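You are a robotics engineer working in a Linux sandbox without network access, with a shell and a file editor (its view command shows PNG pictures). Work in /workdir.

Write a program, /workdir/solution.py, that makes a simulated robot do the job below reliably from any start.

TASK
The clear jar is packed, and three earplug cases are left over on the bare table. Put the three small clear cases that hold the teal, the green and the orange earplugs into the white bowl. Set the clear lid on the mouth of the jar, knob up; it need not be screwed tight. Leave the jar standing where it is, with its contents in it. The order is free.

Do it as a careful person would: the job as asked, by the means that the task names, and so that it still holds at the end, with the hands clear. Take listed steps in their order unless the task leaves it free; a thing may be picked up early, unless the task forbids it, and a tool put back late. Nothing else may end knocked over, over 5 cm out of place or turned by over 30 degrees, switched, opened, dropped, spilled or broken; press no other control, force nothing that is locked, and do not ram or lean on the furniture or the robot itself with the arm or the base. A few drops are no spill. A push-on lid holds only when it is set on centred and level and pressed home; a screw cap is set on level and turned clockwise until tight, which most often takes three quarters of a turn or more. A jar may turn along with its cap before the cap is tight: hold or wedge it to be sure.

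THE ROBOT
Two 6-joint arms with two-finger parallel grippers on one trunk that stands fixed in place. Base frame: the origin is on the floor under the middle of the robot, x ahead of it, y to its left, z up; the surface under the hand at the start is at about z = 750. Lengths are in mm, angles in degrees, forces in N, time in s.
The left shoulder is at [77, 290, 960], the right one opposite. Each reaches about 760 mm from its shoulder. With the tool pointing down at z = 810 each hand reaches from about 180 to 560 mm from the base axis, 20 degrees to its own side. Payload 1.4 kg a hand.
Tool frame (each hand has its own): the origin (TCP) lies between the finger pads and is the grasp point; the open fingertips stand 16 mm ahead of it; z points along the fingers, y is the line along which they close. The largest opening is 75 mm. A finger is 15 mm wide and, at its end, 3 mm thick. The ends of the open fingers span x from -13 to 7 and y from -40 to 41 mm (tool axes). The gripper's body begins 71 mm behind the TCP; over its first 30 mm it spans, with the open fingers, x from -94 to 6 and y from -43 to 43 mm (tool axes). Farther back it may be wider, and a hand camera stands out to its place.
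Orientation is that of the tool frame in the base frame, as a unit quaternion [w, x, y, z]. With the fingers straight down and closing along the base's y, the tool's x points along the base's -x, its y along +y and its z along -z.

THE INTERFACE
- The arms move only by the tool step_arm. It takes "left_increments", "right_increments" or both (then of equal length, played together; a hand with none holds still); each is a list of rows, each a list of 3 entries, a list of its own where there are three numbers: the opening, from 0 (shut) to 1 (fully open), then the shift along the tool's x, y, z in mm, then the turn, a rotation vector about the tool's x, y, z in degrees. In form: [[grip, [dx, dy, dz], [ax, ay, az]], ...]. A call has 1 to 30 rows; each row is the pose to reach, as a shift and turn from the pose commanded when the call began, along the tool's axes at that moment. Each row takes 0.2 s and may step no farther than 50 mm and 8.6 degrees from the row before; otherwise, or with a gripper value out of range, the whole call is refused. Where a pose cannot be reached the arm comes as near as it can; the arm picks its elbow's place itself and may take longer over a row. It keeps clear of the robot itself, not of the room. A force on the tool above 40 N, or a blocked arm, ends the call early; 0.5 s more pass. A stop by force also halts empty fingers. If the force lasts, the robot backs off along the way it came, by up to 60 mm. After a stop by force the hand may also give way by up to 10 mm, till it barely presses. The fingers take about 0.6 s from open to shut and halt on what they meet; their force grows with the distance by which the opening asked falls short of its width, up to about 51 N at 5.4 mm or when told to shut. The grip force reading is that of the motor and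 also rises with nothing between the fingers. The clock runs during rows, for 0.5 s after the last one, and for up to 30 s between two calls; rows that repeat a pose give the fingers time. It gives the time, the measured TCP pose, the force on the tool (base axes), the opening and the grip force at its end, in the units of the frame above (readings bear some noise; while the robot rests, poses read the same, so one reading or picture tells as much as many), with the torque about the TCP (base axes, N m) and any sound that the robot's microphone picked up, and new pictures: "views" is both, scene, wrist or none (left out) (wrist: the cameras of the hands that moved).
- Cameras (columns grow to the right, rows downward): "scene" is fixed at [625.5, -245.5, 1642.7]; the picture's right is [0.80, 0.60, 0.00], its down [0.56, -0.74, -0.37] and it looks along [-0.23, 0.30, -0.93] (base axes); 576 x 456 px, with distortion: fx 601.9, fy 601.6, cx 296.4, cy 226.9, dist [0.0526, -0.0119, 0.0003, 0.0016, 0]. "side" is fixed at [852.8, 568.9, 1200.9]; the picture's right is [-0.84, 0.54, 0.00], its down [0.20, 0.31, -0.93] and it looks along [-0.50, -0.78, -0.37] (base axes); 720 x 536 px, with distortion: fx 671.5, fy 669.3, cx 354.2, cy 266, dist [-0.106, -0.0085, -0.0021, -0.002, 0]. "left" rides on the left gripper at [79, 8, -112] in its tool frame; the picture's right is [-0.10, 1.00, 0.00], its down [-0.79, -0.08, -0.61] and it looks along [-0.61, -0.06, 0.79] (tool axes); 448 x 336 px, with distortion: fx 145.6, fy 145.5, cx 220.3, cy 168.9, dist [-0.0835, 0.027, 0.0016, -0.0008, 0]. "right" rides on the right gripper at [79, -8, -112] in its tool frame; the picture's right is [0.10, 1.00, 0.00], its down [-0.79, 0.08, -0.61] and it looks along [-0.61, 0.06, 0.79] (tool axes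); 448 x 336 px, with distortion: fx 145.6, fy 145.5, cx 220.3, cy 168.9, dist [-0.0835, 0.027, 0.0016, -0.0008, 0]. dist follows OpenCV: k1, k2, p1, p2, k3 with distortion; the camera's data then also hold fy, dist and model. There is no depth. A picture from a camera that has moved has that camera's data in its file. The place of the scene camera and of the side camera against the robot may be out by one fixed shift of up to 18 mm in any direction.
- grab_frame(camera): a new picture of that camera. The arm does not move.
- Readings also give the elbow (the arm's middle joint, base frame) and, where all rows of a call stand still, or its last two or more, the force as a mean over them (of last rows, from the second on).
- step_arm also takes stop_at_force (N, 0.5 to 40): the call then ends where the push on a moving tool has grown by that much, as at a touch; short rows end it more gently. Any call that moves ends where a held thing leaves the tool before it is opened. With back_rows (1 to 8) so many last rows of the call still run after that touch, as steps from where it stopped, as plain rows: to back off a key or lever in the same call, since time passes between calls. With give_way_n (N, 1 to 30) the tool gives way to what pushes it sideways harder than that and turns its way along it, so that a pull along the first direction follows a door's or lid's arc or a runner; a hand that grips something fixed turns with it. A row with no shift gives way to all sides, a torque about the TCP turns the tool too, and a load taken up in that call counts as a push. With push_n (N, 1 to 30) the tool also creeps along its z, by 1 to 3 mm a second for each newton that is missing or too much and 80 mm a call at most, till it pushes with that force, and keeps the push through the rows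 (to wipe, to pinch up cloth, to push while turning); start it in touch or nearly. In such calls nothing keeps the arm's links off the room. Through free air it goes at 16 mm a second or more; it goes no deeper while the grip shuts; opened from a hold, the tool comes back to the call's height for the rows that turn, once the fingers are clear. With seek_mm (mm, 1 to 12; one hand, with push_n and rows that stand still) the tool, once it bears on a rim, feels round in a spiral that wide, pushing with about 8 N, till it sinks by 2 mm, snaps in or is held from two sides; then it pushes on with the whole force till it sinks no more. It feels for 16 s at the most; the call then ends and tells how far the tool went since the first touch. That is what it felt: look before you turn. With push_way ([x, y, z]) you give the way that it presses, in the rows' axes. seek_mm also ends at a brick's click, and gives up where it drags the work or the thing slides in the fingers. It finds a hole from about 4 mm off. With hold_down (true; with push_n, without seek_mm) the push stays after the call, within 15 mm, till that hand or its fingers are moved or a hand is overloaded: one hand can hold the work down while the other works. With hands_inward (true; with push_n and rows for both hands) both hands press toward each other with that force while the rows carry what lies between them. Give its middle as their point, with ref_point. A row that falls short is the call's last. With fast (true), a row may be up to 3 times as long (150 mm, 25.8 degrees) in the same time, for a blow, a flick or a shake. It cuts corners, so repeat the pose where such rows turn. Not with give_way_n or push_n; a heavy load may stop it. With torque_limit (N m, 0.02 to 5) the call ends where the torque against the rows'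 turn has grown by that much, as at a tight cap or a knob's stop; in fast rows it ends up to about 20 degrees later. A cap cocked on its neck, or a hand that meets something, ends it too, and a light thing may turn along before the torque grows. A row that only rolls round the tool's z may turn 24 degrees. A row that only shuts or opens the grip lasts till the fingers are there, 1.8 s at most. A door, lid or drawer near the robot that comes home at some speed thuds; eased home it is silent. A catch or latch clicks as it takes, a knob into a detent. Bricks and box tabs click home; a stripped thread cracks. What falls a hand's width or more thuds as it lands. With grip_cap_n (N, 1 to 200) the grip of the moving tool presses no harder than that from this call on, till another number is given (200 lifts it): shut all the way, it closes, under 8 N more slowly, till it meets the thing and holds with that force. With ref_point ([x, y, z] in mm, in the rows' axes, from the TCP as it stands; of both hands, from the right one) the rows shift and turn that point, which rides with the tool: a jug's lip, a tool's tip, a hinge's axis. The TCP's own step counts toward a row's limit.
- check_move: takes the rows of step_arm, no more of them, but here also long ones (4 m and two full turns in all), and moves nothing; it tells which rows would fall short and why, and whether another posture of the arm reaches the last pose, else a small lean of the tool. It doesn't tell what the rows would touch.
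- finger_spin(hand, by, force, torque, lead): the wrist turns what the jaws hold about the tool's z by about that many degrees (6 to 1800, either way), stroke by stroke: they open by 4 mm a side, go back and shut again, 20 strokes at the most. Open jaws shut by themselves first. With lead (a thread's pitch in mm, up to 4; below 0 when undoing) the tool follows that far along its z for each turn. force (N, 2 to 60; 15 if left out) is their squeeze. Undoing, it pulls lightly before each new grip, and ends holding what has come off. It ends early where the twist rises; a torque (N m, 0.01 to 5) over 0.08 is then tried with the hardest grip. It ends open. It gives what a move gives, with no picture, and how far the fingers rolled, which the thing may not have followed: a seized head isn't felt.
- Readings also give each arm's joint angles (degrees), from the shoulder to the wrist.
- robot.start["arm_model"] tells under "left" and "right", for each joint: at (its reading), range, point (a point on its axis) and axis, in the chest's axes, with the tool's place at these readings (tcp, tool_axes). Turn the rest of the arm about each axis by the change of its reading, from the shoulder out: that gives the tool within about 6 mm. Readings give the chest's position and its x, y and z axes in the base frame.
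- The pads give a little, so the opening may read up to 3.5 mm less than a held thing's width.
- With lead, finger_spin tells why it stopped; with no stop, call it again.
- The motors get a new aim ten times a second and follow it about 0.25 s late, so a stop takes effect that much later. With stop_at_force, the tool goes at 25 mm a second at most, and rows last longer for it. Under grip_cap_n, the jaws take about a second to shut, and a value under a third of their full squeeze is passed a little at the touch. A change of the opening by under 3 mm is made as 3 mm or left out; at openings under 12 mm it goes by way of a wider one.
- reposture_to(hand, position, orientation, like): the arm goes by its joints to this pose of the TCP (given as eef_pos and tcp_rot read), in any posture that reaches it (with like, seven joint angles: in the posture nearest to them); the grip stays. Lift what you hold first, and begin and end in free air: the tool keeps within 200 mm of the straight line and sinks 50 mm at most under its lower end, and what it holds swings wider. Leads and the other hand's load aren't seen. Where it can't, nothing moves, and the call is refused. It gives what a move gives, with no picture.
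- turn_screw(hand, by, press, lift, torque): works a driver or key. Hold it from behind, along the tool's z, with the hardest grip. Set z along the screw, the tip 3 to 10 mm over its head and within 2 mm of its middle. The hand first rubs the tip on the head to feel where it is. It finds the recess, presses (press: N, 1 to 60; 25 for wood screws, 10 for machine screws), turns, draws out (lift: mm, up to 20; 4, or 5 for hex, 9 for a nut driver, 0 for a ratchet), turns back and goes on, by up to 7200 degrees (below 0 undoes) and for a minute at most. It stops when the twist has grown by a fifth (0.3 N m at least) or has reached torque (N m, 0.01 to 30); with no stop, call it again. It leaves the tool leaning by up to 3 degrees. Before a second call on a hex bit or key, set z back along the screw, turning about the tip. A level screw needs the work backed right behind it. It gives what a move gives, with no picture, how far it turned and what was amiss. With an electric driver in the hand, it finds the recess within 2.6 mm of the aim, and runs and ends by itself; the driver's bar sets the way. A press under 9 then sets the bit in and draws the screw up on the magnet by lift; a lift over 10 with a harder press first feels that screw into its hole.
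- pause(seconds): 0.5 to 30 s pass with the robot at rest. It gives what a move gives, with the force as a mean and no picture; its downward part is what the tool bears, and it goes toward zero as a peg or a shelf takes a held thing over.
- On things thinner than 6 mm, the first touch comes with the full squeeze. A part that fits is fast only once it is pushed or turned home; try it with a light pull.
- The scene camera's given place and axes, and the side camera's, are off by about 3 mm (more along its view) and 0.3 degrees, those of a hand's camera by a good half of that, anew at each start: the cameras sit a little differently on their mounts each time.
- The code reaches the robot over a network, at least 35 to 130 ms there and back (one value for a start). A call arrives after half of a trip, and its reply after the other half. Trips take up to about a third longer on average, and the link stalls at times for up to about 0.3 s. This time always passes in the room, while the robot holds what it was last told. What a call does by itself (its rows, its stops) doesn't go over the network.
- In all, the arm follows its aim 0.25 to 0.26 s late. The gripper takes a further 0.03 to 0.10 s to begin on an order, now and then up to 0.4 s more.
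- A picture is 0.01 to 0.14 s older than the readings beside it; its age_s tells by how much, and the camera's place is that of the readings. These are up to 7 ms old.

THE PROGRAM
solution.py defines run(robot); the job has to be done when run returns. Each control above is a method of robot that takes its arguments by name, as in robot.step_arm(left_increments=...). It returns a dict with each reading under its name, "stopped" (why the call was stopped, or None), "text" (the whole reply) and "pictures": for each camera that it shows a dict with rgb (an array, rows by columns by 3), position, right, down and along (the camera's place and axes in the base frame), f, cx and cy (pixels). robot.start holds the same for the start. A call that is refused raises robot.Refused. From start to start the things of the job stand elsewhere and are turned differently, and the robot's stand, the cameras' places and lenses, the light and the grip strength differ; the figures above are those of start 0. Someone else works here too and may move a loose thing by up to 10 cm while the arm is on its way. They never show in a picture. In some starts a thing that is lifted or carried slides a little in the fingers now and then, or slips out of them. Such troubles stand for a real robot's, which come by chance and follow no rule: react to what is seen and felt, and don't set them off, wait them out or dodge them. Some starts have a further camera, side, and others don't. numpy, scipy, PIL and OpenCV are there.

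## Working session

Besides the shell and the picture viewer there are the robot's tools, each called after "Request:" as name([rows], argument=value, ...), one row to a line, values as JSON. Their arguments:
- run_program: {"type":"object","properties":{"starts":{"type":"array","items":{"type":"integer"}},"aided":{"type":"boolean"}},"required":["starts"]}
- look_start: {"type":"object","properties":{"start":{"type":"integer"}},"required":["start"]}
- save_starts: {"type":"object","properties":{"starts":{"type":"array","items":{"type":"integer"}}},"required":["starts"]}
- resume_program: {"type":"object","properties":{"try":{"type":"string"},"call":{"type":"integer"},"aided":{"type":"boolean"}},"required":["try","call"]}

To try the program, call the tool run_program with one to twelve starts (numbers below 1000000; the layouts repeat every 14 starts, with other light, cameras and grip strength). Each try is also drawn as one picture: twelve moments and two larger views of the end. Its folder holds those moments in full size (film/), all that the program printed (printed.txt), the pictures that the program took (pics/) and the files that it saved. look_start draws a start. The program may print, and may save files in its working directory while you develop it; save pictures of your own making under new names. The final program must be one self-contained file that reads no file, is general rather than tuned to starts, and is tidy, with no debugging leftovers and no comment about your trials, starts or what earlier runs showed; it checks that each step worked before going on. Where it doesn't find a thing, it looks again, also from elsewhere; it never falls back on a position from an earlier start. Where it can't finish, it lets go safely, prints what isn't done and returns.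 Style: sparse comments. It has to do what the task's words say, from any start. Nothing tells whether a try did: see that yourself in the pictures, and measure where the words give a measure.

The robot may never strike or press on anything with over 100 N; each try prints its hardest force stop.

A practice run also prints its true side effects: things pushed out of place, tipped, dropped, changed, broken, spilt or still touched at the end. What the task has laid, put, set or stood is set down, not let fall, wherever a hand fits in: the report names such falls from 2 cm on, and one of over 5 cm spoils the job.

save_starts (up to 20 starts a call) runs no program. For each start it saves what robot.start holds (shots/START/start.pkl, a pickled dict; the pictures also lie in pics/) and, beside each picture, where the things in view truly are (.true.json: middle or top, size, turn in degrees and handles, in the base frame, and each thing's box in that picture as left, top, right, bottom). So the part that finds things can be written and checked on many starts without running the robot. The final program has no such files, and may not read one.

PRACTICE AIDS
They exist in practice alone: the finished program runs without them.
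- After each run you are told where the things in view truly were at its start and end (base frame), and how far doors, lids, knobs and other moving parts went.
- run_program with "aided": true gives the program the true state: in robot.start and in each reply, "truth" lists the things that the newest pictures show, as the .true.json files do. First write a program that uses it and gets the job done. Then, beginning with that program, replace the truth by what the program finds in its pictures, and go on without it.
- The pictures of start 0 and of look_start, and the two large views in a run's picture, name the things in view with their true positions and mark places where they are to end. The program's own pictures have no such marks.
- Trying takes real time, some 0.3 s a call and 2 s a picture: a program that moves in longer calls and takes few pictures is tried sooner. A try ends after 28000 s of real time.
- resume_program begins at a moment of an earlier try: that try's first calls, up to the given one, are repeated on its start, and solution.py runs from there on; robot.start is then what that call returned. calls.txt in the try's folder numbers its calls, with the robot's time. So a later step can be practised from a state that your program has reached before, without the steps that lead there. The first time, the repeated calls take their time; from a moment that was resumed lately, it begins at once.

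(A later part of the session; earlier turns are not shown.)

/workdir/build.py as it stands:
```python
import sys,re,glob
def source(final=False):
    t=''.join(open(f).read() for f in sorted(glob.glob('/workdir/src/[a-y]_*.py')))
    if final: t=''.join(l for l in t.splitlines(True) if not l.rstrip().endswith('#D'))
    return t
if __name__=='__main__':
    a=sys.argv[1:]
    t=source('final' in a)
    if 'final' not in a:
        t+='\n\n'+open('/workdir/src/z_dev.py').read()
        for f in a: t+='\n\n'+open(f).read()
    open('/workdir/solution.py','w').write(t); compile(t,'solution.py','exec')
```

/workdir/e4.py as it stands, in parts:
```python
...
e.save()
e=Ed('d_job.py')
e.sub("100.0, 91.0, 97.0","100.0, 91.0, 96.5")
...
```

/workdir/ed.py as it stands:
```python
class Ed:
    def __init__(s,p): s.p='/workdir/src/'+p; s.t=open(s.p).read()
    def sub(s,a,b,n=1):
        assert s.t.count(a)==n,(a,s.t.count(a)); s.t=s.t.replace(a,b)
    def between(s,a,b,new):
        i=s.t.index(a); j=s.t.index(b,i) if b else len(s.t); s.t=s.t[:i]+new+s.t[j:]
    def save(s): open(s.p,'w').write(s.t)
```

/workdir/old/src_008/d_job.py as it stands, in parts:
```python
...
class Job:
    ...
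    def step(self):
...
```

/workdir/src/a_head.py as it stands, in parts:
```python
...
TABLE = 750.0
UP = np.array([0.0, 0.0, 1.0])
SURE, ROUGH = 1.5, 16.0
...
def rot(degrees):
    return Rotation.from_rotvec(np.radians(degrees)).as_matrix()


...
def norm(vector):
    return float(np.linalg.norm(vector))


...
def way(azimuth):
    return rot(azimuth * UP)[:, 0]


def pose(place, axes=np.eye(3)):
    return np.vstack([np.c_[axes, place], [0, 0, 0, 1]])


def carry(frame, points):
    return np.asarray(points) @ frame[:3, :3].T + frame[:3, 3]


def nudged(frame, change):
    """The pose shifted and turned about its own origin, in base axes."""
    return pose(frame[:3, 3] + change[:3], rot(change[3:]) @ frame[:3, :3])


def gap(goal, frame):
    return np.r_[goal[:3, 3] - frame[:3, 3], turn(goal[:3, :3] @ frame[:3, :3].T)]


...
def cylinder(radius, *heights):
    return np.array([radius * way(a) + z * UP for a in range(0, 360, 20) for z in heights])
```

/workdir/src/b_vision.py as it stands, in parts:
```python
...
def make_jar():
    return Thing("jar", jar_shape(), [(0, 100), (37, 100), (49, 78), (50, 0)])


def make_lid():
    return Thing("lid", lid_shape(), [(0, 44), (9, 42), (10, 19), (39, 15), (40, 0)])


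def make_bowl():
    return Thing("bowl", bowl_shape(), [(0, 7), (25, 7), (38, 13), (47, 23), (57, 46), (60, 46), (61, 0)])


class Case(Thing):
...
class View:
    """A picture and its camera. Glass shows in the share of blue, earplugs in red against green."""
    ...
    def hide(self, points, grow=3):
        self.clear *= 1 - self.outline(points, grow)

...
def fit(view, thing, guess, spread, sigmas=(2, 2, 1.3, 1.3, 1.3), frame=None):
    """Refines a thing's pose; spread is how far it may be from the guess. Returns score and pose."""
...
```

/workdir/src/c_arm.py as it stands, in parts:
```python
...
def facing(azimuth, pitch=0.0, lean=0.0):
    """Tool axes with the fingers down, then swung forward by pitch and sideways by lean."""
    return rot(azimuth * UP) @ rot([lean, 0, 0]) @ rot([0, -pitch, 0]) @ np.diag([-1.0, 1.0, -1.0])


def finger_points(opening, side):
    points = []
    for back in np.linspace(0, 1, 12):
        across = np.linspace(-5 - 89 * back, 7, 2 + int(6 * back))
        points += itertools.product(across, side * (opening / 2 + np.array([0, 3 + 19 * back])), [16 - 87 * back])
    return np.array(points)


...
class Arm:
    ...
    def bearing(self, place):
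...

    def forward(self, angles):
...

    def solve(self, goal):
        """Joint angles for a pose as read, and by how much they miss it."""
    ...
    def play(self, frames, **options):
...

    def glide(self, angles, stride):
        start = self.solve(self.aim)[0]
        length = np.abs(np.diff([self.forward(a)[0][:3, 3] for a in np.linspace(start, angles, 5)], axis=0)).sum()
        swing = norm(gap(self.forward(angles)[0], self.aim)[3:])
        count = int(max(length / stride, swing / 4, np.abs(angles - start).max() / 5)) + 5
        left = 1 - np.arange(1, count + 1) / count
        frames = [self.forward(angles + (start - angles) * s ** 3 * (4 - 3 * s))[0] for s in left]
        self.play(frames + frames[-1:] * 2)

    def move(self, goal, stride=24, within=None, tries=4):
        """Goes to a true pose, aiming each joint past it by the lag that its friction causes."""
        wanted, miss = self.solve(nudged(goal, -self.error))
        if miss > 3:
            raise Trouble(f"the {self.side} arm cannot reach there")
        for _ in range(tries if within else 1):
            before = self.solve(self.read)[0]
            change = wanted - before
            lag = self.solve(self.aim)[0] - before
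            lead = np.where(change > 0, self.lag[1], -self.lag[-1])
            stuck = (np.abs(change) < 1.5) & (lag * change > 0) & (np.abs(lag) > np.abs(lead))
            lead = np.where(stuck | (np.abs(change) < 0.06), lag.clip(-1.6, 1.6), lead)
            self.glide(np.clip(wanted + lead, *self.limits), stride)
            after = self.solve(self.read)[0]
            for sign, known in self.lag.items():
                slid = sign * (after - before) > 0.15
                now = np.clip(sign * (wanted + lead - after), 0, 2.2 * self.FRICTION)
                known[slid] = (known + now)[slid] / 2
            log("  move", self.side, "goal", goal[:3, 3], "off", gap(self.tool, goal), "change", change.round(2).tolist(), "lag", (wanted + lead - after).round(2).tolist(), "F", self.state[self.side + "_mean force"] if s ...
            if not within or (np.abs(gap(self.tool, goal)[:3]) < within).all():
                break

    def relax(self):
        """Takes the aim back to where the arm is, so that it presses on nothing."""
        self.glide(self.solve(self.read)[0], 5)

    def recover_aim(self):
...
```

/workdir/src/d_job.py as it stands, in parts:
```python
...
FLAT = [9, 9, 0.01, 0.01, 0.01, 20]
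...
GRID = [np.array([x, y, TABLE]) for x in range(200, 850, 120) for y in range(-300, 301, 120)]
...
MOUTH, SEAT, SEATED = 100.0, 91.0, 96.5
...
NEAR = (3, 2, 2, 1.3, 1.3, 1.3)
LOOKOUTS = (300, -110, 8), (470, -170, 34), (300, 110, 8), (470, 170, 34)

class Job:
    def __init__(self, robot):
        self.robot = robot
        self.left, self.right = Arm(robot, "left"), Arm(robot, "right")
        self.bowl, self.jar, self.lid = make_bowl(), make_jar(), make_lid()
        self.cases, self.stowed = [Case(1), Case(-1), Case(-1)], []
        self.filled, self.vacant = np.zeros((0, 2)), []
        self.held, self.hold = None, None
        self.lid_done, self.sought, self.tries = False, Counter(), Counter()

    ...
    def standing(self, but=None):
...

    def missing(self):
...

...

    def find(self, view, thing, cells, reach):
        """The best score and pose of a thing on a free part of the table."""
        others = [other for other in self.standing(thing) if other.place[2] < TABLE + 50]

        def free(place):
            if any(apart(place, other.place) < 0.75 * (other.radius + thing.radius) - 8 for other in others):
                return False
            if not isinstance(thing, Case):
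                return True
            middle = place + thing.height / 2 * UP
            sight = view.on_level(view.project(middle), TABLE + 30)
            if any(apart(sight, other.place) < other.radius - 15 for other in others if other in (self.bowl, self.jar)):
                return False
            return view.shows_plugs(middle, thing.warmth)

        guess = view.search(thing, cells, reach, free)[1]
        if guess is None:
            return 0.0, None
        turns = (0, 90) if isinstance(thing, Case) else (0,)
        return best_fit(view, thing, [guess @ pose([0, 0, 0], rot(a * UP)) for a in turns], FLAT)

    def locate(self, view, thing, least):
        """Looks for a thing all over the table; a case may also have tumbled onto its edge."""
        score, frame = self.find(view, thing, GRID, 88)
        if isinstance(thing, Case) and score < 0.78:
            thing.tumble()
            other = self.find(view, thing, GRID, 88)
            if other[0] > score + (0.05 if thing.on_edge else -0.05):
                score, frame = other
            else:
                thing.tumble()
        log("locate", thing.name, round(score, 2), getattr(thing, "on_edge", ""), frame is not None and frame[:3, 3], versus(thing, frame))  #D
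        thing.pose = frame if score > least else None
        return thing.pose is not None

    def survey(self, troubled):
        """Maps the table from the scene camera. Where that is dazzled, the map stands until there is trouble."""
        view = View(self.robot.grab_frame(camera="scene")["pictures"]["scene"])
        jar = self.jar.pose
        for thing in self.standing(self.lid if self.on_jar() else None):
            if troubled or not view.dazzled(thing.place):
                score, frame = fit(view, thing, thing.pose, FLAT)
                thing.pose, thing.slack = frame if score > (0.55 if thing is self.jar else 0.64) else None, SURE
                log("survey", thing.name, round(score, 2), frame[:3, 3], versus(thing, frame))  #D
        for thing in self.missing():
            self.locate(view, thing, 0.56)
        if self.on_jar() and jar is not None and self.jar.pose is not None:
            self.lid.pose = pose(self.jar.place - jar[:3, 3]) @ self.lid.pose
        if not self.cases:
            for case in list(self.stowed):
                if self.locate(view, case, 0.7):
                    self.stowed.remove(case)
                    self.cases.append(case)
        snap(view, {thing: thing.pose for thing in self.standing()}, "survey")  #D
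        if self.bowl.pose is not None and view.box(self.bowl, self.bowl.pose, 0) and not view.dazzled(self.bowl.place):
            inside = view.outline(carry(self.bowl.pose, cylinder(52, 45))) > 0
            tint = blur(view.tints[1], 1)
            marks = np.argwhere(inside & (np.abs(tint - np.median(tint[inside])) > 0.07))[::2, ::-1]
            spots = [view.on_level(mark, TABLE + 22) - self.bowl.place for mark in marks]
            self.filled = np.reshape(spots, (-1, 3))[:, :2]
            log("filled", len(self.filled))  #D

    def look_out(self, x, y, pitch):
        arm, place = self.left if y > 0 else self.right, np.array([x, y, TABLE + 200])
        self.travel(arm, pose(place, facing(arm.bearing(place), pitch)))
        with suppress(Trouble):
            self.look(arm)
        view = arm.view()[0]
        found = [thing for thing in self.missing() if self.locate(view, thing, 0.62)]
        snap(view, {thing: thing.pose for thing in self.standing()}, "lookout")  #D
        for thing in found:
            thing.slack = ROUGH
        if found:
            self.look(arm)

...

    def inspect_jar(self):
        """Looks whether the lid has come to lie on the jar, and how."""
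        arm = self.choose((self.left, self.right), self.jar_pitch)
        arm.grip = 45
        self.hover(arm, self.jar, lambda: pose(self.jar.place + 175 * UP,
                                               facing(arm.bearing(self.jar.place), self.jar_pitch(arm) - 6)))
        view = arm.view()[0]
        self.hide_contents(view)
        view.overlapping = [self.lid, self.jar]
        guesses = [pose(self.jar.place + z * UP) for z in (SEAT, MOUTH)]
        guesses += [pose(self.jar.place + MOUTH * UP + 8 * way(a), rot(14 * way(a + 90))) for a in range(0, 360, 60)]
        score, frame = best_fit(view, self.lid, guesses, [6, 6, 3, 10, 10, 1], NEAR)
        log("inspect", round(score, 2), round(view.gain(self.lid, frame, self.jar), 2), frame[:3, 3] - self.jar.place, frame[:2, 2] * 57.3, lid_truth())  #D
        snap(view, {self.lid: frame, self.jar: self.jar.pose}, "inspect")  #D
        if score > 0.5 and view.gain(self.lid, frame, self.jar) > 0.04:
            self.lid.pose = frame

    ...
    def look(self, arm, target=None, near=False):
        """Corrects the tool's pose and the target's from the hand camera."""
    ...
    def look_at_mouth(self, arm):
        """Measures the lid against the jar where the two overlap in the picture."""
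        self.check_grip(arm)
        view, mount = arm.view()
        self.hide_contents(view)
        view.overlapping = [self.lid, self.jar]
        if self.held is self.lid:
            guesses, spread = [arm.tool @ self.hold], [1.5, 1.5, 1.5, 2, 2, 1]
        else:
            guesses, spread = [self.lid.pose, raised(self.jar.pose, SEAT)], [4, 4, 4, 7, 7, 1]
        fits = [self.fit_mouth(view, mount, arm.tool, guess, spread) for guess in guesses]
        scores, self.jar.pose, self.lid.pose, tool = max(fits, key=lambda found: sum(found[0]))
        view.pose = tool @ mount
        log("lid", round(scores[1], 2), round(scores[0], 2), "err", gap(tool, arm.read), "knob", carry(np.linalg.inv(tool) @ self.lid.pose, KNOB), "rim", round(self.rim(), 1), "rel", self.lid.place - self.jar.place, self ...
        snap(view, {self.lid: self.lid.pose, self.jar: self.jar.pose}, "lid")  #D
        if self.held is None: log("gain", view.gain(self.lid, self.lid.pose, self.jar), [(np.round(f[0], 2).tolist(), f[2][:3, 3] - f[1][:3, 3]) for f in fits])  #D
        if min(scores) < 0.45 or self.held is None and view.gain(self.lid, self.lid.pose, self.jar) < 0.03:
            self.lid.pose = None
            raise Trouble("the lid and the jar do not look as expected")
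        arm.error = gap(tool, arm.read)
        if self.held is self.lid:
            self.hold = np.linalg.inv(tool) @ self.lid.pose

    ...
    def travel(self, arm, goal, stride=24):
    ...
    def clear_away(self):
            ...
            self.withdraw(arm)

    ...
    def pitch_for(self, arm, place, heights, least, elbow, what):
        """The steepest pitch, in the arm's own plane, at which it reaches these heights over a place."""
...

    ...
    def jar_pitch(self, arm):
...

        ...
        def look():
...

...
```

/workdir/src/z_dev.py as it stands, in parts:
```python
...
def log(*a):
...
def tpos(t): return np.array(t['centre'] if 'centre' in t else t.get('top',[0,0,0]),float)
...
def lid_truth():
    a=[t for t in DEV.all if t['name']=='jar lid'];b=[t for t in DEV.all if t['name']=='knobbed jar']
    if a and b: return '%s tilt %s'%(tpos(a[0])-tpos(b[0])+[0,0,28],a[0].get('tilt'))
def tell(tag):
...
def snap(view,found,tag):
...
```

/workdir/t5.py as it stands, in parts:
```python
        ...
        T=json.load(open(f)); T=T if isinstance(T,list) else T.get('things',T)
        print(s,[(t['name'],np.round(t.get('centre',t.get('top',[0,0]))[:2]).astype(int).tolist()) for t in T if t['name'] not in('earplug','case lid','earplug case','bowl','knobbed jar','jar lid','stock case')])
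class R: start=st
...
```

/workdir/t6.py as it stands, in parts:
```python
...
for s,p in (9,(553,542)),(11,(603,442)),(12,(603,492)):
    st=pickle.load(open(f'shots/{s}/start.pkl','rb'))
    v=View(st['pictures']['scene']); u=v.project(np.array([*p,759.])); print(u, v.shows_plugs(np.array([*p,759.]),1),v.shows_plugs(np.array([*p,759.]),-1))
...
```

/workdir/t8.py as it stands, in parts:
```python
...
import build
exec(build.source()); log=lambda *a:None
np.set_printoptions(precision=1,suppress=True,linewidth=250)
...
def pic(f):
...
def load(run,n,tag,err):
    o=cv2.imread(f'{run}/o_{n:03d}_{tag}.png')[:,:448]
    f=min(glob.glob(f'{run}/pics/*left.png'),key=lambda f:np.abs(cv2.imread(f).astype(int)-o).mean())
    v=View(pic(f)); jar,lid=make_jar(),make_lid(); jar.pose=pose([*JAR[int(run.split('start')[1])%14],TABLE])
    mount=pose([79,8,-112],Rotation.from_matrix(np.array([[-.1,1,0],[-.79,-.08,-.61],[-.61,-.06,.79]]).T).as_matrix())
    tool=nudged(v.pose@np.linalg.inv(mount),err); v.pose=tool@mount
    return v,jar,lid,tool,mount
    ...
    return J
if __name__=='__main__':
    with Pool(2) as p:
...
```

View /workdir/v/a.png

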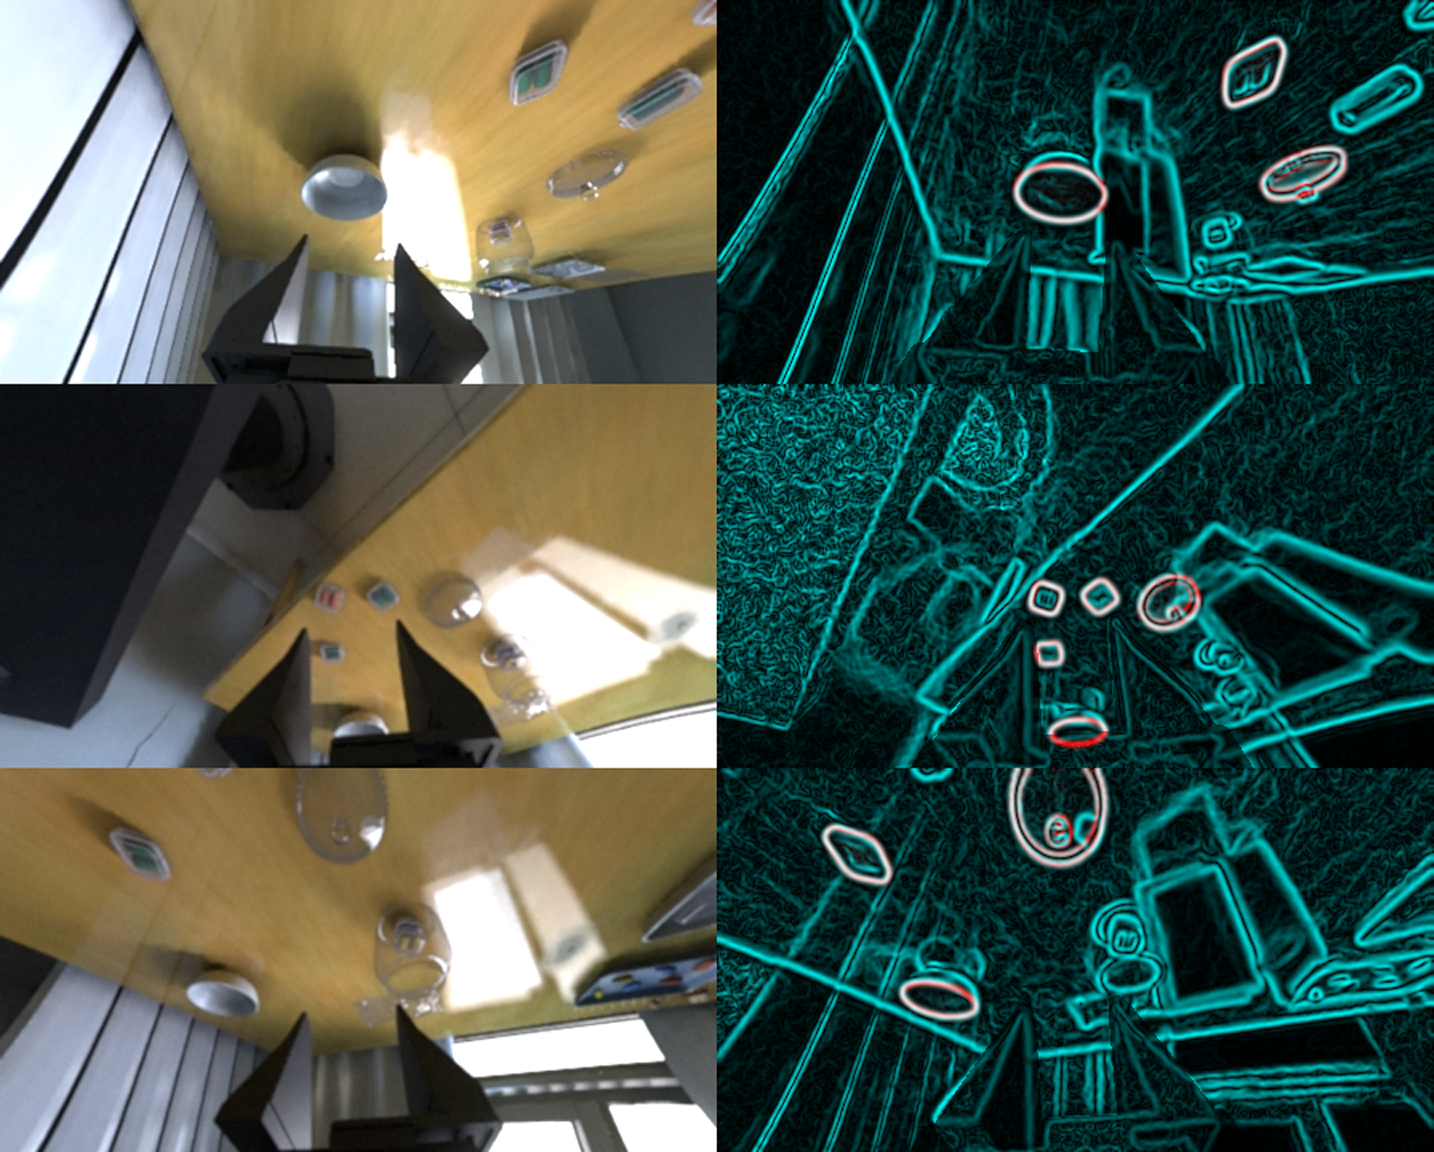

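```bash
cd /workdir; cat > t9.py <<'E'
from t8 import *
import pickle,time
class R: pass
def mkjob():
    j=Job.__new__(Job); j.bowl,j.jar,j.lid=make_bowl(),make_jar(),make_lid(); j.cases=[Case(1),Case(-1),Case(-1)]; j.held=None; return j
def load2(run,n,tag,err):
    o=cv2.imread(f'{run}/o_{n:03d}_{tag}.png')[:,:448]
    f=min(glob.glob(f'{run}/pics/*left.png')+glob.glob(f'{run}/pics/*right.png'),key=lambda f:np.abs(cv2.imread(f).astype(int)-o).mean())
    v=View(pic(f)); s=1 if 'left' in f else -1
    mount=pose([79,8*s,-112],Rotation.from_matrix(np.array([[-.1*s,1,0],[-.79,-.08*s,-.61],[-.61,-.06*s,.79]]).T).as_matrix())
    tool=nudged(v.pose@np.linalg.inv(mount),np.array(err)); v.pose=tool@mount
    for part in finger_points(56,1),finger_points(56,-1),list(itertools.product((-96, 8), (-52, 52), (-68, -110))): v.hide(carry(tool,part))
    return v
if __name__=='__main__':
  for n,err in (16,[-7.8,1.3,2.8,-3.1,1.7,-.1]),(23,[-13.9,7.9,-11.9,1.7,-.8,1.6]),(30,[-12.3,3.4,-6.6,1.1,1.6,1.4]):
    v=load2('runs/016_start206',n,'lookout',err); jar=make_jar(); g=pose([606,196,750])
    s,f=fit(v,jar,g,FLAT); v.hide(carry(f,cylinder(23,1,39)),2); s2,f2=fit(v,jar,g,FLAT)
    print(n,round(s,2),f[:2,3],round(s2,2),f2[:2,3])
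  for s in [206,52,0,1,2,3,4,5,6,7,8,9]:
    st=pickle.load(open(f'shots/{s}/start.pkl','rb')); v=View(st['pictures']['side']); j=mkjob(); o=[]
    T=json.load(open(f'shots/{s}/pics/000_scene.true.json')); T=T if isinstance(T,list) else T['things']
    for t,nm in (j.bowl,'bowl'),(j.jar,'knobbed jar'),(j.lid,'jar lid'):
        sc,fr=j.find(v,t,GRID,88); tr=[x for x in T if x['name']==nm][0]['centre']
        if sc>.56: t.pose=fr
        o.append('%s %.2f %s'%(t.name,sc,fr is not None and fr[:2,3]-tr[:2]))
    print(s,*o)
E
sed -i 's/^exec(build.source()); log=lambda \*a:None/exec(build.source()); log=lambda *a:None; versus=lambda *a:""/' t8.py; time python t9.py
```

```text
16 0.08 [606. 196.] 0.18 [606. 196.]
23 0.31 [614.6 194.9] 0.36 [614.3 195.2]
30 0.32 [607.6 196.1] 0.41 [608.1 195.8]
206 bowl 0.69 [ 95.3 359.7] jar 0.73 [-13.5   9.3] lid 0.95 [-9.4  7.2]
52 bowl 0.69 [-22.9  28.7] jar 0.71 [-24.6  18.7] lid 0.92 [-16.   13.3]
0 bowl 0.77 [5.1 3.8] jar 0.83 [4.4 3.3] lid 0.90 [4.6 0.9]
1 bowl 0.86 [1.7 8.4] jar 0.78 [ 1.4 10.2] lid 0.93 [2.  9.1]
2 bowl 0.92 [-6.4 -0.7] jar 0.78 [-10.2   1.3] lid 0.88 [-7.9 -0.4]
3 bowl 0.83 [ 2.2 14.4] jar 0.50 [ 1.4 12.2] lid 0.49 [ 447.2 -474.3]
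4 bowl 0.85 [-0.8  1.4] jar 0.85 [-1.1  3.9] lid 0.92 [-1.4  2.9]
5 bowl 0.84 [10.3 21.1] jar 0.69 [11.2 16.6] lid 0.80 [13.8 14.9]
6 bowl 0.70 [ 7.8 -3. ] jar 0.76 [ 6.  -5.9] lid 0.89 [ 6.9 -7. ]
7 bowl 0.81 [-6.6 15.5] jar 0.68 [-8.8 10.1] lid 0.83 [-1.8  4.9]
8 bowl 0.89 [-10.1  10.5] jar 0.83 [-12.9   8.6] lid 0.79 [-8.7  5.8]
9 bowl 0.78 [11.8  2.3] jar 0.79 [13.5 -2.7] lid 0.84 [13.9 -1.5]
real	0m57.318s
user	0m56.317s
sys	0m1.069s
```

```bash
cd /workdir; for r in 208 202; do awk '/attempt 0/{p=1} p' runs/016_start$r/out.txt | cut -c1-210 | sed -E 's/ +/ /g; s/F None//; s/\(.earpl[^)]*\),? ?//g' | head -24; done; for d in runs/009* runs/011*; do grep -h "released" $d/out.txt | tail -1 | grep -oE "'knobb', \[[0-9, -]*\]" | tr '\n' ' '; echo $d; done
```

```text
[131] attempt 0
[132] move left goal [566.5 85.4 909.6] off [-0.1 0.6 -3.2 0.3 0.6 -0.1] change [-0.17, -8.33, 19.51, -18.88, 0.9, -0.25] lag [-0.12, -1.13, 0.68, -1.01, 0.23, -0.0] F [5.61, -2.91, -0.3]
[133] lid 0.71 0.79 err [ 1.1 -2.8 2.1 -2.4 -1.4 1.2] knob [-1.1 -1.7 4.2] rim 126.1 rel [ -7.6 3.3 120.3] [-8.4 2.8] true [ -9. 3. 120.] tilt 8
[134] move left goal [567.1 85.4 899. ] off [-1.4 1.3 -2.9 0.3 -0.1 -0.1] change [-0.24, 0.72, 0.8, -1.67, -0.56, 0.44] lag [-0.14, 0.76, -0.29, 0.17, -0.34, 0.37] F [-4.93, 1.9, -0.19]
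[135] lid 0.7 0.79 err [ 1.4 -3.2 2.9 -2.3 -1.6 1.3] knob [-1.2 -1.1 4.8] rim 115.4 rel [ -6.7 4.9 109.6] [-8.1 3.6] true [ -8. 5. 110.] tilt 8
[136] move left goal [566.6 83.9 886.3] off [ 0.1 0.3 2.5 -0. -0.1 0.1] change [0.28, 0.88, 1.1, -2.13, 0.28, 0.08] lag [0.16, 0.98, 0.38, -0.59, 0.18, 0.33] F [0.28, -0.49, 2.21]
[137] lid 0.69 0.78 err [ 1.7 -2.7 3.3 -2.1 -1.8 1.5] knob [-1.4 -1.8 4.9] rim 107.9 rel [ -6.1 4.3 101.9] [-8.6 2.9] true [ -8. 5. 101.] tilt 8
[138] move left goal [567.4 83.5 883.3] off [ 2.1 -0.2 2.6 -0.2 -0.6 0.2] change [-0.18, 0.59, 0.35, -0.88, -0.91, 0.07] lag [-0.1, 1.17, 0.33, -0.07, -0.36, 0.24] F [-2.85, 0.84, 2.5]
[139] lid 0.68 0.76 err [ 1.7 -2.7 3.8 -2.1 -1.4 1.5] knob [-1.3 -1.6 4.4] rim 105.2 rel [-4.9 1.6 99.4] [-8. 3.6] true [-6. 3. 99.] tilt 9
[140] move left goal [575.5 81. 882.9] off [ 0.3 0.5 -0.2 -0. 0.1 0. ] change [0.02, 1.55, -1.72, -0.04, 0.15, -0.14] lag [-0.02, 0.9, -0.24, -0.22, 0.26, -0.07] F [-2.33, 0.41, 1.04]
[141] lid 0.67 0.78 err [ 1.7 -2.7 3.6 -1.8 -0.7 1.5] knob [ 2.8 -1.4 2.1] rim 102.9 rel [-2.4 1.3 94.9] [-11.2 4.7] true [-3. 2. 95.] tilt 8
[142] move left goal [586.1 76.9 880.3] off [ 3.6 -2.5 1.3 -0.5 -1.2 -0. ] change [0.11, 14.6, -30.09, 26.68, 0.38, 0.2] lag [0.06, 1.34, -1.2, 2.04, 0.25, 0.09] F [1.13, 0.02, 1.18]
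[143] lid 0.77 0.8 err [ 2.5 -1.7 0.4 -2.5 -2.2 1.8] knob [ 2.1 -1.2 2.4] rim 93.3 rel [-0.4 0.9 90.4] [-3.9 2.1] true [ 2. -1. 91.] tilt 2
[145] before release [('bowl', [570, -201, 773], 0, None), ('jar l', [590, 75, 864], 2, None)
[146] grip 42 42.0 0.0
[147] released [('bowl', [570, -201, 773], 0, None), ('jar l', [588, 76, 863], 0, None), ('kn
[148] move left goal [591.6 75.2 886.8] off [0.5 0.4 2.1 0.1 0.1 0. ] change [0.0, 0.0, -1.82, 1.82, 0.0, -0.0] lag [0.09, -0.43, 0.55, -0.5, -0.01, -0.03] F [-5.99, 2.51, -1.97]
[149] lid 0.72 0.78 err [ 2.4 -1.8 0.8 -2.3 -2.1 1.7] knob [ 9.7 -2.1 10.1] rim 91.3 rel [-4.6 2.3 90.5] [-1. 0.5] true [ 0. 0. 91.] tilt 0
[149] gain 0.17230529186317792 [([0.79, 0.71], array([-3.6, 1.8, 90. ])), ([0.78, 0.72], array([-4.6, 2.3, 90.5]))]
[149] seated True
[150] move left goal [592. 75.5 925. ] off [ 0.5 -0.9 -0.3 -0.1 -0.1 -0.1] change [-0.0, 2.03, -11.98, 9.96, 0.0, 0.0] lag [0.05, 0.44, -0.14, 0.32, 0.09, 0.02] F [-6.69, 2.78, -1.56]
[153] move left goal [230. 380. 980.] off [ 0.1 -0.3 1.9 0.4 -0.5 0.1] change [-42.03, -66.49, 78.93, 19.62, 1.99, -18.17] lag [-0.32, -0.26, 0.37, 0.26, 0.01, -0.34] F [3.34, -0.02, 0.61]
[154] survey bowl 0.99 [ 571.9 -200.2 750. ] vs true [1.9 0.8]
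[154] survey jar 0.76 [588.2 76.2 750. ] vs true [0.2 0.2]
[130] attempt 0
[131] move left goal [548.3 46.4 908.2] off [-0.2 0.7 -4. 0.6 0.5 0. ] change [0.22, -8.61, 19.78, -17.8, 1.31, 1.05] lag [0.16, -1.14, 0.59, -0.86, 0.17, 0.22] F [6.61, -3.07, 0.11]
[132] lid 0.76 0.83 err [ -0.2 5. -13.3 2.5 2.1 -0.2] knob [-2.6 -2.3 3.2] rim 121.5 rel [ -5.4 6.9 116.7] [-6.5 3.5] true [ -6. 9. 117.] tilt 6
[133] move left goal [547.8 45.8 897.5] off [-0. 1.1 1.8 -0.1 0.2 0.2] change [0.43, -1.0, 3.6, -4.26, 0.18, -0.03] lag [0.34, -1.03, 0.67, -1.02, 0.32, 0.07] F [4.78, -1.7, 0.72]
[134] lid 0.75 0.84 err [ 0.2 6.3 -13.1 2.6 2.2 -0.2] knob [-2.5 -1.7 3.5] rim 119.5 rel [ -5. 5. 113.7] [-7.6 4.5] true [ -7. 7. 114.] tilt 7
[135] move left goal [547.2 46. 884.8] off [-1.3 -0.9 -0.8 0. -0.1 0.1] change [0.42, 0.65, 2.46, -3.29, 0.55, -0.15] lag [0.13, 0.83, 0.08, -0.24, 0.04, -0.29] F [-5.06, 3.52, 0.82]
[136] lid 0.79 0.84 err [ 0.7 7.8 -12.3 2.3 2.2 -0.1] knob [ 1.4 -1.5 1.6] rim 106.7 rel [-7.7 3.8 98.6] [-10.9 6.1] true [ -9. 4. 100.] tilt 7
[137] move left goal [557.3 40.9 882.7] off [-0. -2. 2.9 -0.4 -0.3 -0.3] change [0.08, 5.86, -11.1, 8.7, 0.22, -0.35] lag [0.11, 1.02, -0.64, 0.58, 0.4, -0.28] F [-6.2, 3.85, -0.22]
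[138] lid 0.83 0.86 err [ 0.6 8.9 -12.1 2.1 2.4 -0.2] knob [-2.5 -2.7 3.7] rim 103.0 rel [ 0.2 -0.1 99.2] [-5.3 2.2] true [ -1. 1. 100.] tilt 4
[139] move left goal [559. 39.3 881.9] off [-0.5 0.7 -0.6 0.3 0.6 0.2] change [-0.17, -2.07, 6.03, -7.27, -0.38, 0.36] lag [-0.06, -1.29, 1.09, -1.5, -0.23, -0.02] F [5.17, -2.92, -0.1]
[140] lid 0.81 0.84 err [ -0. 9.4 -13.5 2.2 2.7 -0.4] knob [ 2.4 -1.2 1. ] rim 101.9 rel [-1.8 1.2 93.5] [-10.7 6.8] true [-2. 1. 94.] tilt 7
[141] move left goal [566.8 34.7 879. ] off [ 3.4 -3. 5.4 -0.9 -1.2 -0.1] change [0.33, 17.53, -36.22, 30.36, 0.83, -0.15] lag [0.11, 1.39, -0.82, 1.61, 0.28, -0.21] F [2.98, -1.4, 2.62]
[142] lid 0.84 0.85 err [ -0.3 10.9 -11.9 1.9 2.6 -0.5] knob [-2.1 -1.6 3.2] rim 100.8 rel [ 1.8 -0.5 99.2] [ 2.4 -0.1] true [ 3. -2. 100.] tilt 3
[143] move left goal [568.6 32.8 874.7] off [-0. -0.6 13. -1. -0.7 -0. ] change [0.47, -5.74, 14.44, -11.83, 1.33, 0.12] lag [0.23, 0.38, 0.4, -0.72, 0.75, -0.09] F [5.69, -2.42, 3.35]
[144] lid 0.79 0.83 err [ 0.2 10.9 -12.4 2. 2.6 -0.4] knob [-2.4 -2.1 3.1] rim 101.8 rel [ 3. -1.5 100.8] [-1.4 0.4] true [ 3. -2. 101.] tilt 1
[145] move left goal [569.1 32.2 899.2] off [-0.9 0.5 -1.7 0.2 0.1 0.1] change [-0.0, 0.05, -2.81, 2.76, -0.0, 0.0] lag [0.16, 0.53, -1.34, 0.87, 0.53, -0.09] F [-4.54, 3.65, -2.0]
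[146] lift off [-0.9 0.5 10.3] [ 0.1 0.5 -0. ] [ 2. -1. 112.] tilt 1
[147] move left goal [569.1 32.2 923.1] off [ 0.3 0.5 -2.4 0.1 0.3 -0.1] change [-0.06, 0.99, -7.57, 6.42, -0.22, 0.0] lag [0.02, 0.7, -0.41, 0.34, -0.03, 0.07] F [-8.59, 4.84, -2.67]
[147] attempt 1
[148] move left goal [555.4 39.6 907.5] off [-1.1 0.1 -5. 0.4 0.5 0.2] change [0.07, -13.94, 31.06, -25.06, -0.03, -0.03] lag [0.07, -1.06, 0.52, -0.79, -0.27, -0.08] F [5.89, -2.98, -0.02]
[149] lid 0.76 0.83 err [ 0.6 10.6 -13.3 2.3 2.5 -0.3] knob [-2.4 -1.9 2.5] rim 122.0 rel [ -7.3 3.2 116.3] [-8. 3.1] true [ -9. 4. 116.] tilt 7
[150] move left goal [555.4 40.3 897. ] off [-1.1 -0.7 -1.3 -0.1 0. -0.2] change [-0.48, -0.17, 1.58, -1.93, -1.25, -0.11] lag [-0.1, -0.93, -0.03, -0.17, -0.07, -0.03] F [5.09, -3.62, -0.1]
[151] lid 0.78 0.84 err [ -0.1 9.2 -13.4 2.3 2.6 -0.4] knob [-1.8 -1. 2.1] rim 116.1 rel [ -9.3 1.1 110.6] [-6.8 5. ] true [-11. 2. 110.] tilt 8
[152] move left goal [555.5 40.1 884.1] off [ 0.6 -1.8 -0.4 -0.4 -0.2 -0.1] change [0.15, 0.35, 2.46, -3.45, 1.38, -0.14] lag [0.04, 0.83, 0.12, 0.18, 0.25, -0.2] F [-1.67, 1.21, 1.32]
'knobb', [619, 105, 800] runs/009_start100
'knobb', [543, 72, 800] runs/009_start101
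'knobb', [573, 59, 800] runs/009_start102
'knobb', [531, 31, 800] runs/009_start103
'knobb', [568, 36, 800] runs/009_start104
'knobb', [585, 84, 800] runs/009_start105
'knobb', [582, 152, 800] runs/009_start106
'knobb', [532, 143, 800] runs/009_start107
'knobb', [615, 196, 800] runs/009_start108
'knobb', [586, 93, 800] runs/009_start109
'knobb', [569, 62, 800] runs/011_start200
'knobb', [533, 28, 800] runs/011_start201
'knobb', [573, 38, 800] runs/011_start202
'knobb', [585, 84, 800] runs/011_start203
'knobb', [583, 149, 800] runs/011_start204
'knobb', [523, 150, 800] runs/011_start205
'knobb', [612, 197, 800] runs/011_start206
'knobb', [589, 89, 800] runs/011_start207
'knobb', [598, 72, 800] runs/011_start208
'knobb', [587, 63, 800] runs/011_start209
```

```bash
cd /workdir; cat > e5.py <<'E'
from ed import Ed
e=Ed('c_arm.py')
e.between("    def glide(self, angles, stride):","    def move(",'''    def glide(self, start, end, stride, bow=0):
        """Takes up the joints' slack by aiming at start, then eases on to end."""
        frames = [self.forward(angles)[0] for angles in np.linspace(start, end, 5)]
        length = np.abs(np.diff([frame[:3, 3] for frame in frames], axis=0)).sum()
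        count = int(max(length / stride, norm(gap(frames[-1], frames[0])[3:]) / 4, np.abs(end - start).max() / 5)) + 5
        left = 1 - np.arange(count + 1) / count
        stops = [end + s * (start - end) + 4 * s * (1 - s) * bow for s in left ** 3 * (4 - 3 * left)]
        stops = [(self.solve(self.aim)[0] + start) / 2, *stops, end, end]
        self.play([self.forward(angles)[0] for angles in stops])

''')
e.sub("""            self.glide(np.clip(wanted + lead, *self.limits), stride)
""","""            step, bow = gap(goal, self.tool), 0
            if norm(step[:3]) < 45:
                bow = self.solve(nudged(self.read, step / 2))[0] - (before + wanted) / 2
            self.glide(*np.clip([before + lead, wanted + lead], *self.limits), stride, bow)
""")
e.sub("""        self.glide(self.solve(self.read)[0], 5)
""","""        angles = self.solve(self.read)[0]
        self.glide(angles, angles, 5)
""")
e.save()
E
python e5.py; cat > x3.py <<'E'
def old_glide(self,start,angles,stride,bow=0):
    start = self.solve(self.aim)[0]
    length = np.abs(np.diff([self.forward(a)[0][:3, 3] for a in np.linspace(start, angles, 5)], axis=0)).sum()
    swing = norm(gap(self.forward(angles)[0], self.aim)[3:])
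    count = int(max(length / stride, swing / 4, np.abs(angles - start).max() / 5)) + 5
    left = 1 - np.arange(1, count + 1) / count
    frames = [self.forward(angles + (start - angles) * s ** 3 * (4 - 3 * s))[0] for s in left]
    self.play(frames + frames[-1:] * 2)
def _run(robot):
    job=Job(robot); job.clear_away(); job.survey(False); arm=job.left
    az=arm.bearing(job.jar.place); p=job.jar_pitch(arm); c=job.jar.place+160*UP
    def P(t,out=0,z=0):
        R=rot(-t*way(az+90)); return pose(c+out*way(az)+z*UP+R@(35*UP),R@facing(az,p))
    job.travel(arm,P(0))
    new=Arm.glide; play=Arm.play
    for name,g in ('old',old_glide),('new',new):
      Arm.glide=g
      for pre,a,b in (P(0),P(9),P(0,4,-3)),(P(13),P(9),P(0,4,-3)),(P(0,0,20),P(9,0,12),P(9,0,0)),(P(9,-7,12),P(9,-7,0),P(9,1,-3)):
        Arm.play=play; arm.move(pre,10); arm.move(a,3,(1.5,1.5,1.5),2)
        T=[]; A=arm.tool
        def slow(self,frames,**o):
            for i in range(0,len(frames),2):
                play(self,frames[i:i+2],**o); d=gap(self.tool,A); T.append('%.1f,%.1f,%.1f'%(d[:3]@way(az),d[2],-d[3:]@way(az+90)))
        Arm.play=slow; arm.move(b,1.5); d=gap(b,A)
        log('PATH',name,'goal %.1f,%.1f,%.1f:'%(d[:3]@way(az),d[2],-d[3:]@way(az+90)),' '.join(T))
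E
python build.py x3.py
```

```text
(no output)
```

Request:
run_program(starts=[202], aided=true)

```text
start 202: the program ran to its end; ended at 170 s after 103 calls; force stops 0; side effects: none; picture: runs/017_start202/film.png
truly, at the start (base frame, mm): earplug case middle [433.0, 13.0, 755.0], turned -150.0 degrees; bowl middle [532.0, -135.0, 773.0], turned 150.0 degrees; earplug case middle [404.0, -58.0, 755.0], turned 108.0 degrees; earplug case middle [303.0, 4.0, 755.0], turned 160.0 degrees; jar lid middle [410.0, 120.0, 772.0], turned 180.0 degrees; knobbed jar middle [566.0, 39.0, 800.0], turned -97.0 degrees; case lid middle [303.0, 4.0, 765.0], turned to -0.0 degrees (shut 0.0, open 170.0); earplug middle [310.0, 2.0, 757.0], turned 73.0 degrees; earplug middle [296.0, 5.0, 757.0], turned -107.0 degrees; case lid middle [404.0, -58.0, 765.0], turned to -0.0 degrees (shut 0.0, open 170.0); earplug middle [407.0, -64.0, 757.0], turned 22.0 degrees; earplug middle [401.0, -52.0, 757.0], turned -159.0 degrees; case lid middle [433.0, 13.0, 765.0], turned to -0.0 degrees (shut 0.0, open 170.0); earplug middle [428.0, 9.0, 757.0], turned -57.0 degrees; earplug middle [439.0, 17.0, 757.0], turned 123.0 degrees; case lid middle [566.0, 39.0, 785.0], turned to -0.0 degrees (shut 0.0, open 170.0)
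truly, at the end (base frame, mm): earplug case middle [433.0, 13.0, 755.0], turned -150.0 degrees; bowl middle [532.0, -135.0, 773.0], turned 150.0 degrees; earplug case middle [404.0, -58.0, 755.0], turned 108.0 degrees; earplug case middle [303.0, 4.0, 755.0], turned 160.0 degrees; jar lid middle [410.0, 120.0, 772.0], turned 180.0 degrees; knobbed jar middle [566.0, 39.0, 800.0], turned -97.0 degrees; case lid middle [566.0, 39.0, 785.0], turned to -0.0 degrees (shut 0.0, open 170.0); earplug middle [566.0, 46.0, 777.0]; earplug middle [566.0, 31.0, 777.0]; stock case middle [566.0, 39.0, 775.0], turned -97.0 degrees; case lid middle [566.0, 39.0, 767.0], turned to -0.0 degrees (shut 0.0, open 170.0); earplug middle [566.0, 46.0, 759.0], turned 176.0 degrees; earplug middle [566.0, 32.0, 759.0], turned -4.0 degrees; stock case middle [566.0, 39.0, 757.0], turned -97.0 degrees; case lid middle [433.0, 13.0, 765.0], turned to -0.0 degrees (shut 0.0, open 170.0); earplug middle [439.0, 17.0, 757.0], turned 123.0 degrees
truly, parts that move: case lid turns from 0 (shut) to 170 (open) degrees: -0 at the start, -0 to -0 on the way, -0 at the end; case lid turns from 0 (shut) to 170 (open) degrees: -0 at the start, -0 to -0 on the way, -0 at the end; case lid turns from 0 (shut) to 170 (open) degrees: -0 at the start, -0 to -0 on the way, -0 at the end; case lid turns from 0 (shut) to 170 (open) degrees: -0 at the start, -0 to -0 on the way, -0 at the end; case lid turns from 0 (shut) to 170 (open) degrees: -0 at the start, -0 to -0 on the way, -0 at the end
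```

```bash
cd /workdir; grep -E "PATH|Error|Trouble" runs/$(ls runs | tail -1)/out.txt
```

```text
[24] PATH old goal 9.7,-1.3,-9.1: 0.0,-0.1,0.0 2.2,10.7,0.2 4.7,9.3,-1.2 6.6,8.5,-2.7 9.3,6.7,-4.2 9.6,4.5,-5.8 10.4,3.1,-6.8 10.3,1.2,-7.8 10.0,1.0,-8.2 9.2,-0.1,-8.5 9.7,-0.2,-8.9 9.8,-0.2,-8.9 9.8,-0.2,-8.9
[34] PATH old goal 9.3,-2.0,-9.0: 1.9,0.0,-0.5 5.9,0.5,-2.6 8.5,-0.6,-5.1 9.6,-0.8,-6.9 9.6,-0.9,-8.2 10.0,-0.9,-8.7 10.0,-1.1,-8.7 10.0,-1.1,-8.7
[49] PATH old goal 0.7,-10.7,0.3: 0.3,0.2,0.1 -0.2,-2.4,0.1 0.3,-3.5,0.2 0.3,-5.6,0.2 0.0,-6.8,0.1 0.7,-8.1,0.4 0.3,-9.8,0.2 0.9,-9.8,0.4 -0.0,-12.5,0.2 0.2,-12.9,0.2 0.1,-13.0,0.2 0.1,-13.2,0.2 0.1,-13.3,0.2
[58] PATH old goal 8.0,-2.3,0.0: -0.1,-2.3,-0.2 0.9,-5.2,-0.5 3.8,-4.3,-0.4 6.0,-3.4,-0.2 7.5,-3.3,-0.2 7.5,-3.0,-0.1 7.5,-3.0,-0.1
[70] PATH new goal 9.7,-3.9,-9.1: -0.8,-1.2,-0.2 0.4,-0.5,-0.8 2.3,-1.4,-2.3 4.6,-2.1,-4.3 6.6,-2.3,-6.1 9.1,-2.5,-7.6 9.0,-2.7,-8.2 10.3,-3.0,-8.8 10.3,-3.3,-9.0 10.3,-3.3,-9.0
[81] PATH new goal 9.6,-1.9,-9.0: 0.1,0.1,0.0 0.0,-1.3,-0.9 2.0,-0.6,-2.8 5.3,-0.9,-5.3 7.5,-0.8,-7.1 9.5,-1.1,-8.2 9.2,-1.6,-8.7 9.4,-1.7,-9.1 9.4,-1.7,-9.1
[92] PATH new goal -0.2,-12.1,0.0: -0.5,-4.5,-0.1 -0.1,-5.0,-0.1 -0.1,-6.1,0.0 -1.2,-11.2,-0.2 -0.3,-13.0,0.0 -0.3,-13.8,0.1 -0.3,-13.9,0.0 -0.4,-14.0,0.0 -0.4,-14.0,0.0
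[103] PATH new goal 8.3,-2.4,0.1: -0.1,0.1,0.0 -0.0,-0.6,0.0 1.8,-0.9,0.0 4.0,-1.7,0.0 5.9,-2.3,0.1 7.1,-2.3,0.1 7.8,-3.3,0.1 7.8,-3.2,0.1 7.8,-3.2,0.1
```

```bash
cd /workdir; cat > e6.py <<'E'
from ed import Ed
e=Ed('d_job.py')
e.sub("""        if self.held is self.lid:
            self.hold = np.linalg.inv(tool) @ self.lid.pose
""","""        if self.held is self.lid:
            # On the neck the rings of lid and jar merge, and the lid's tilt is better known from before.
            axes = (self.lid.pose if self.lid.place[2] > TABLE + MOUTH + 6 else tool @ self.hold)[:3, :3]
            self.hold = np.linalg.inv(tool) @ pose(self.lid.place, axes)
""")
e.sub("""        thing.pose = frame if score > least else None
        return thing.pose is not None
""","""        thing.pose = frame if score > least else None
        if 0.28 < score <= least:
            self.hints.append((score, thing, frame[:3, 3]))
        return thing.pose is not None
""")
e.sub("self.filled, self.vacant = np.zeros((0, 2)), []","self.filled, self.vacant, self.hints = np.zeros((0, 2)), [], []")
e.sub("""        jar = self.jar.pose
        for thing in self.standing(self.lid if""","""        jar, self.hints = self.jar.pose, []
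        for thing in self.standing(self.lid if""")
e.between("    def look_out(self","    def inspect_jar(self):",'''    def look_out(self, x, y, height, pitch):
        arm, place = self.left if y > 0 else self.right, np.array([x, y, TABLE])
        pitch = self.pitch_for(arm, place, [height], pitch, 36, "lookout")
        self.travel(arm, pose(place + height * UP, facing(arm.bearing(place), pitch)))
        with suppress(Trouble):
            self.look(arm)
        view = arm.view()[0]
        found = [thing for thing in self.missing() if self.locate(view, thing, 0.62)]
        snap(view, {thing: thing.pose for thing in self.standing()}, "lookout")  #D
        for thing in found:
            thing.slack = ROUGH
        if found:
            self.look(arm)

    def search_by_hand(self):
        """Looks with the hands' cameras for what the scene camera does not show, at last closely at faint likenesses."""
        def attempt(step, *where):
            with suppress(Trouble):
                step(*where)
            self.clear_away()

        for lookout in LOOKOUTS:
            if self.missing():
                attempt(self.look_out, *lookout)
        if self.lid.pose is None and self.jar.pose is not None:
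            attempt(self.inspect_jar)
        if self.missing() and "side" in self.robot.start["pictures"]:
            view = self.fixed_view("side")
            for thing in self.missing():
                self.locate(view, thing, np.inf)
        for _, thing, place in sorted(self.hints, key=lambda hint: -hint[0])[:5]:
            if thing.pose is None:
                log("hint", thing.name, place)  #D
                attempt(self.look_out, *place[:2].clip((250, -230), (680, 300)), 185, 20)
        self.sought = Counter({thing: self.sought[thing] + 1 for thing in self.missing()})

''')
e.sub("""        view = View(self.robot.grab_frame(camera="scene")["pictures"]["scene"])
""","""        view = self.fixed_view("scene")
""")
e.sub("""    def find(self, view, thing, cells, reach):""","""    def fixed_view(self, camera):
        return View(self.robot.grab_frame(camera=camera)["pictures"][camera])

    def find(self, view, thing, cells, reach):""")
e.sub("LOOKOUTS = (300, -110, 8), (470, -170, 34), (300, 110, 8), (470, 170, 34)","LOOKOUTS = (300, -110, 200, 8), (470, -170, 200, 30), (300, 110, 200, 8), (470, 170, 200, 30)")
e.save()
e=Ed('z_dev.py')
e.sub("""'%s tilt %s'%(tpos(a[0])-tpos(b[0])+[0,0,28],a[0].get('tilt'))""","""'%s tilt %s jar %s %s'%(tpos(a[0])-tpos(b[0])+[0,0,28],a[0].get('tilt'),tpos(b[0])[:2],b[0].get('tilt'))""")
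e.save()
E
python e6.py; python build.py
```

```text
(no output)
```

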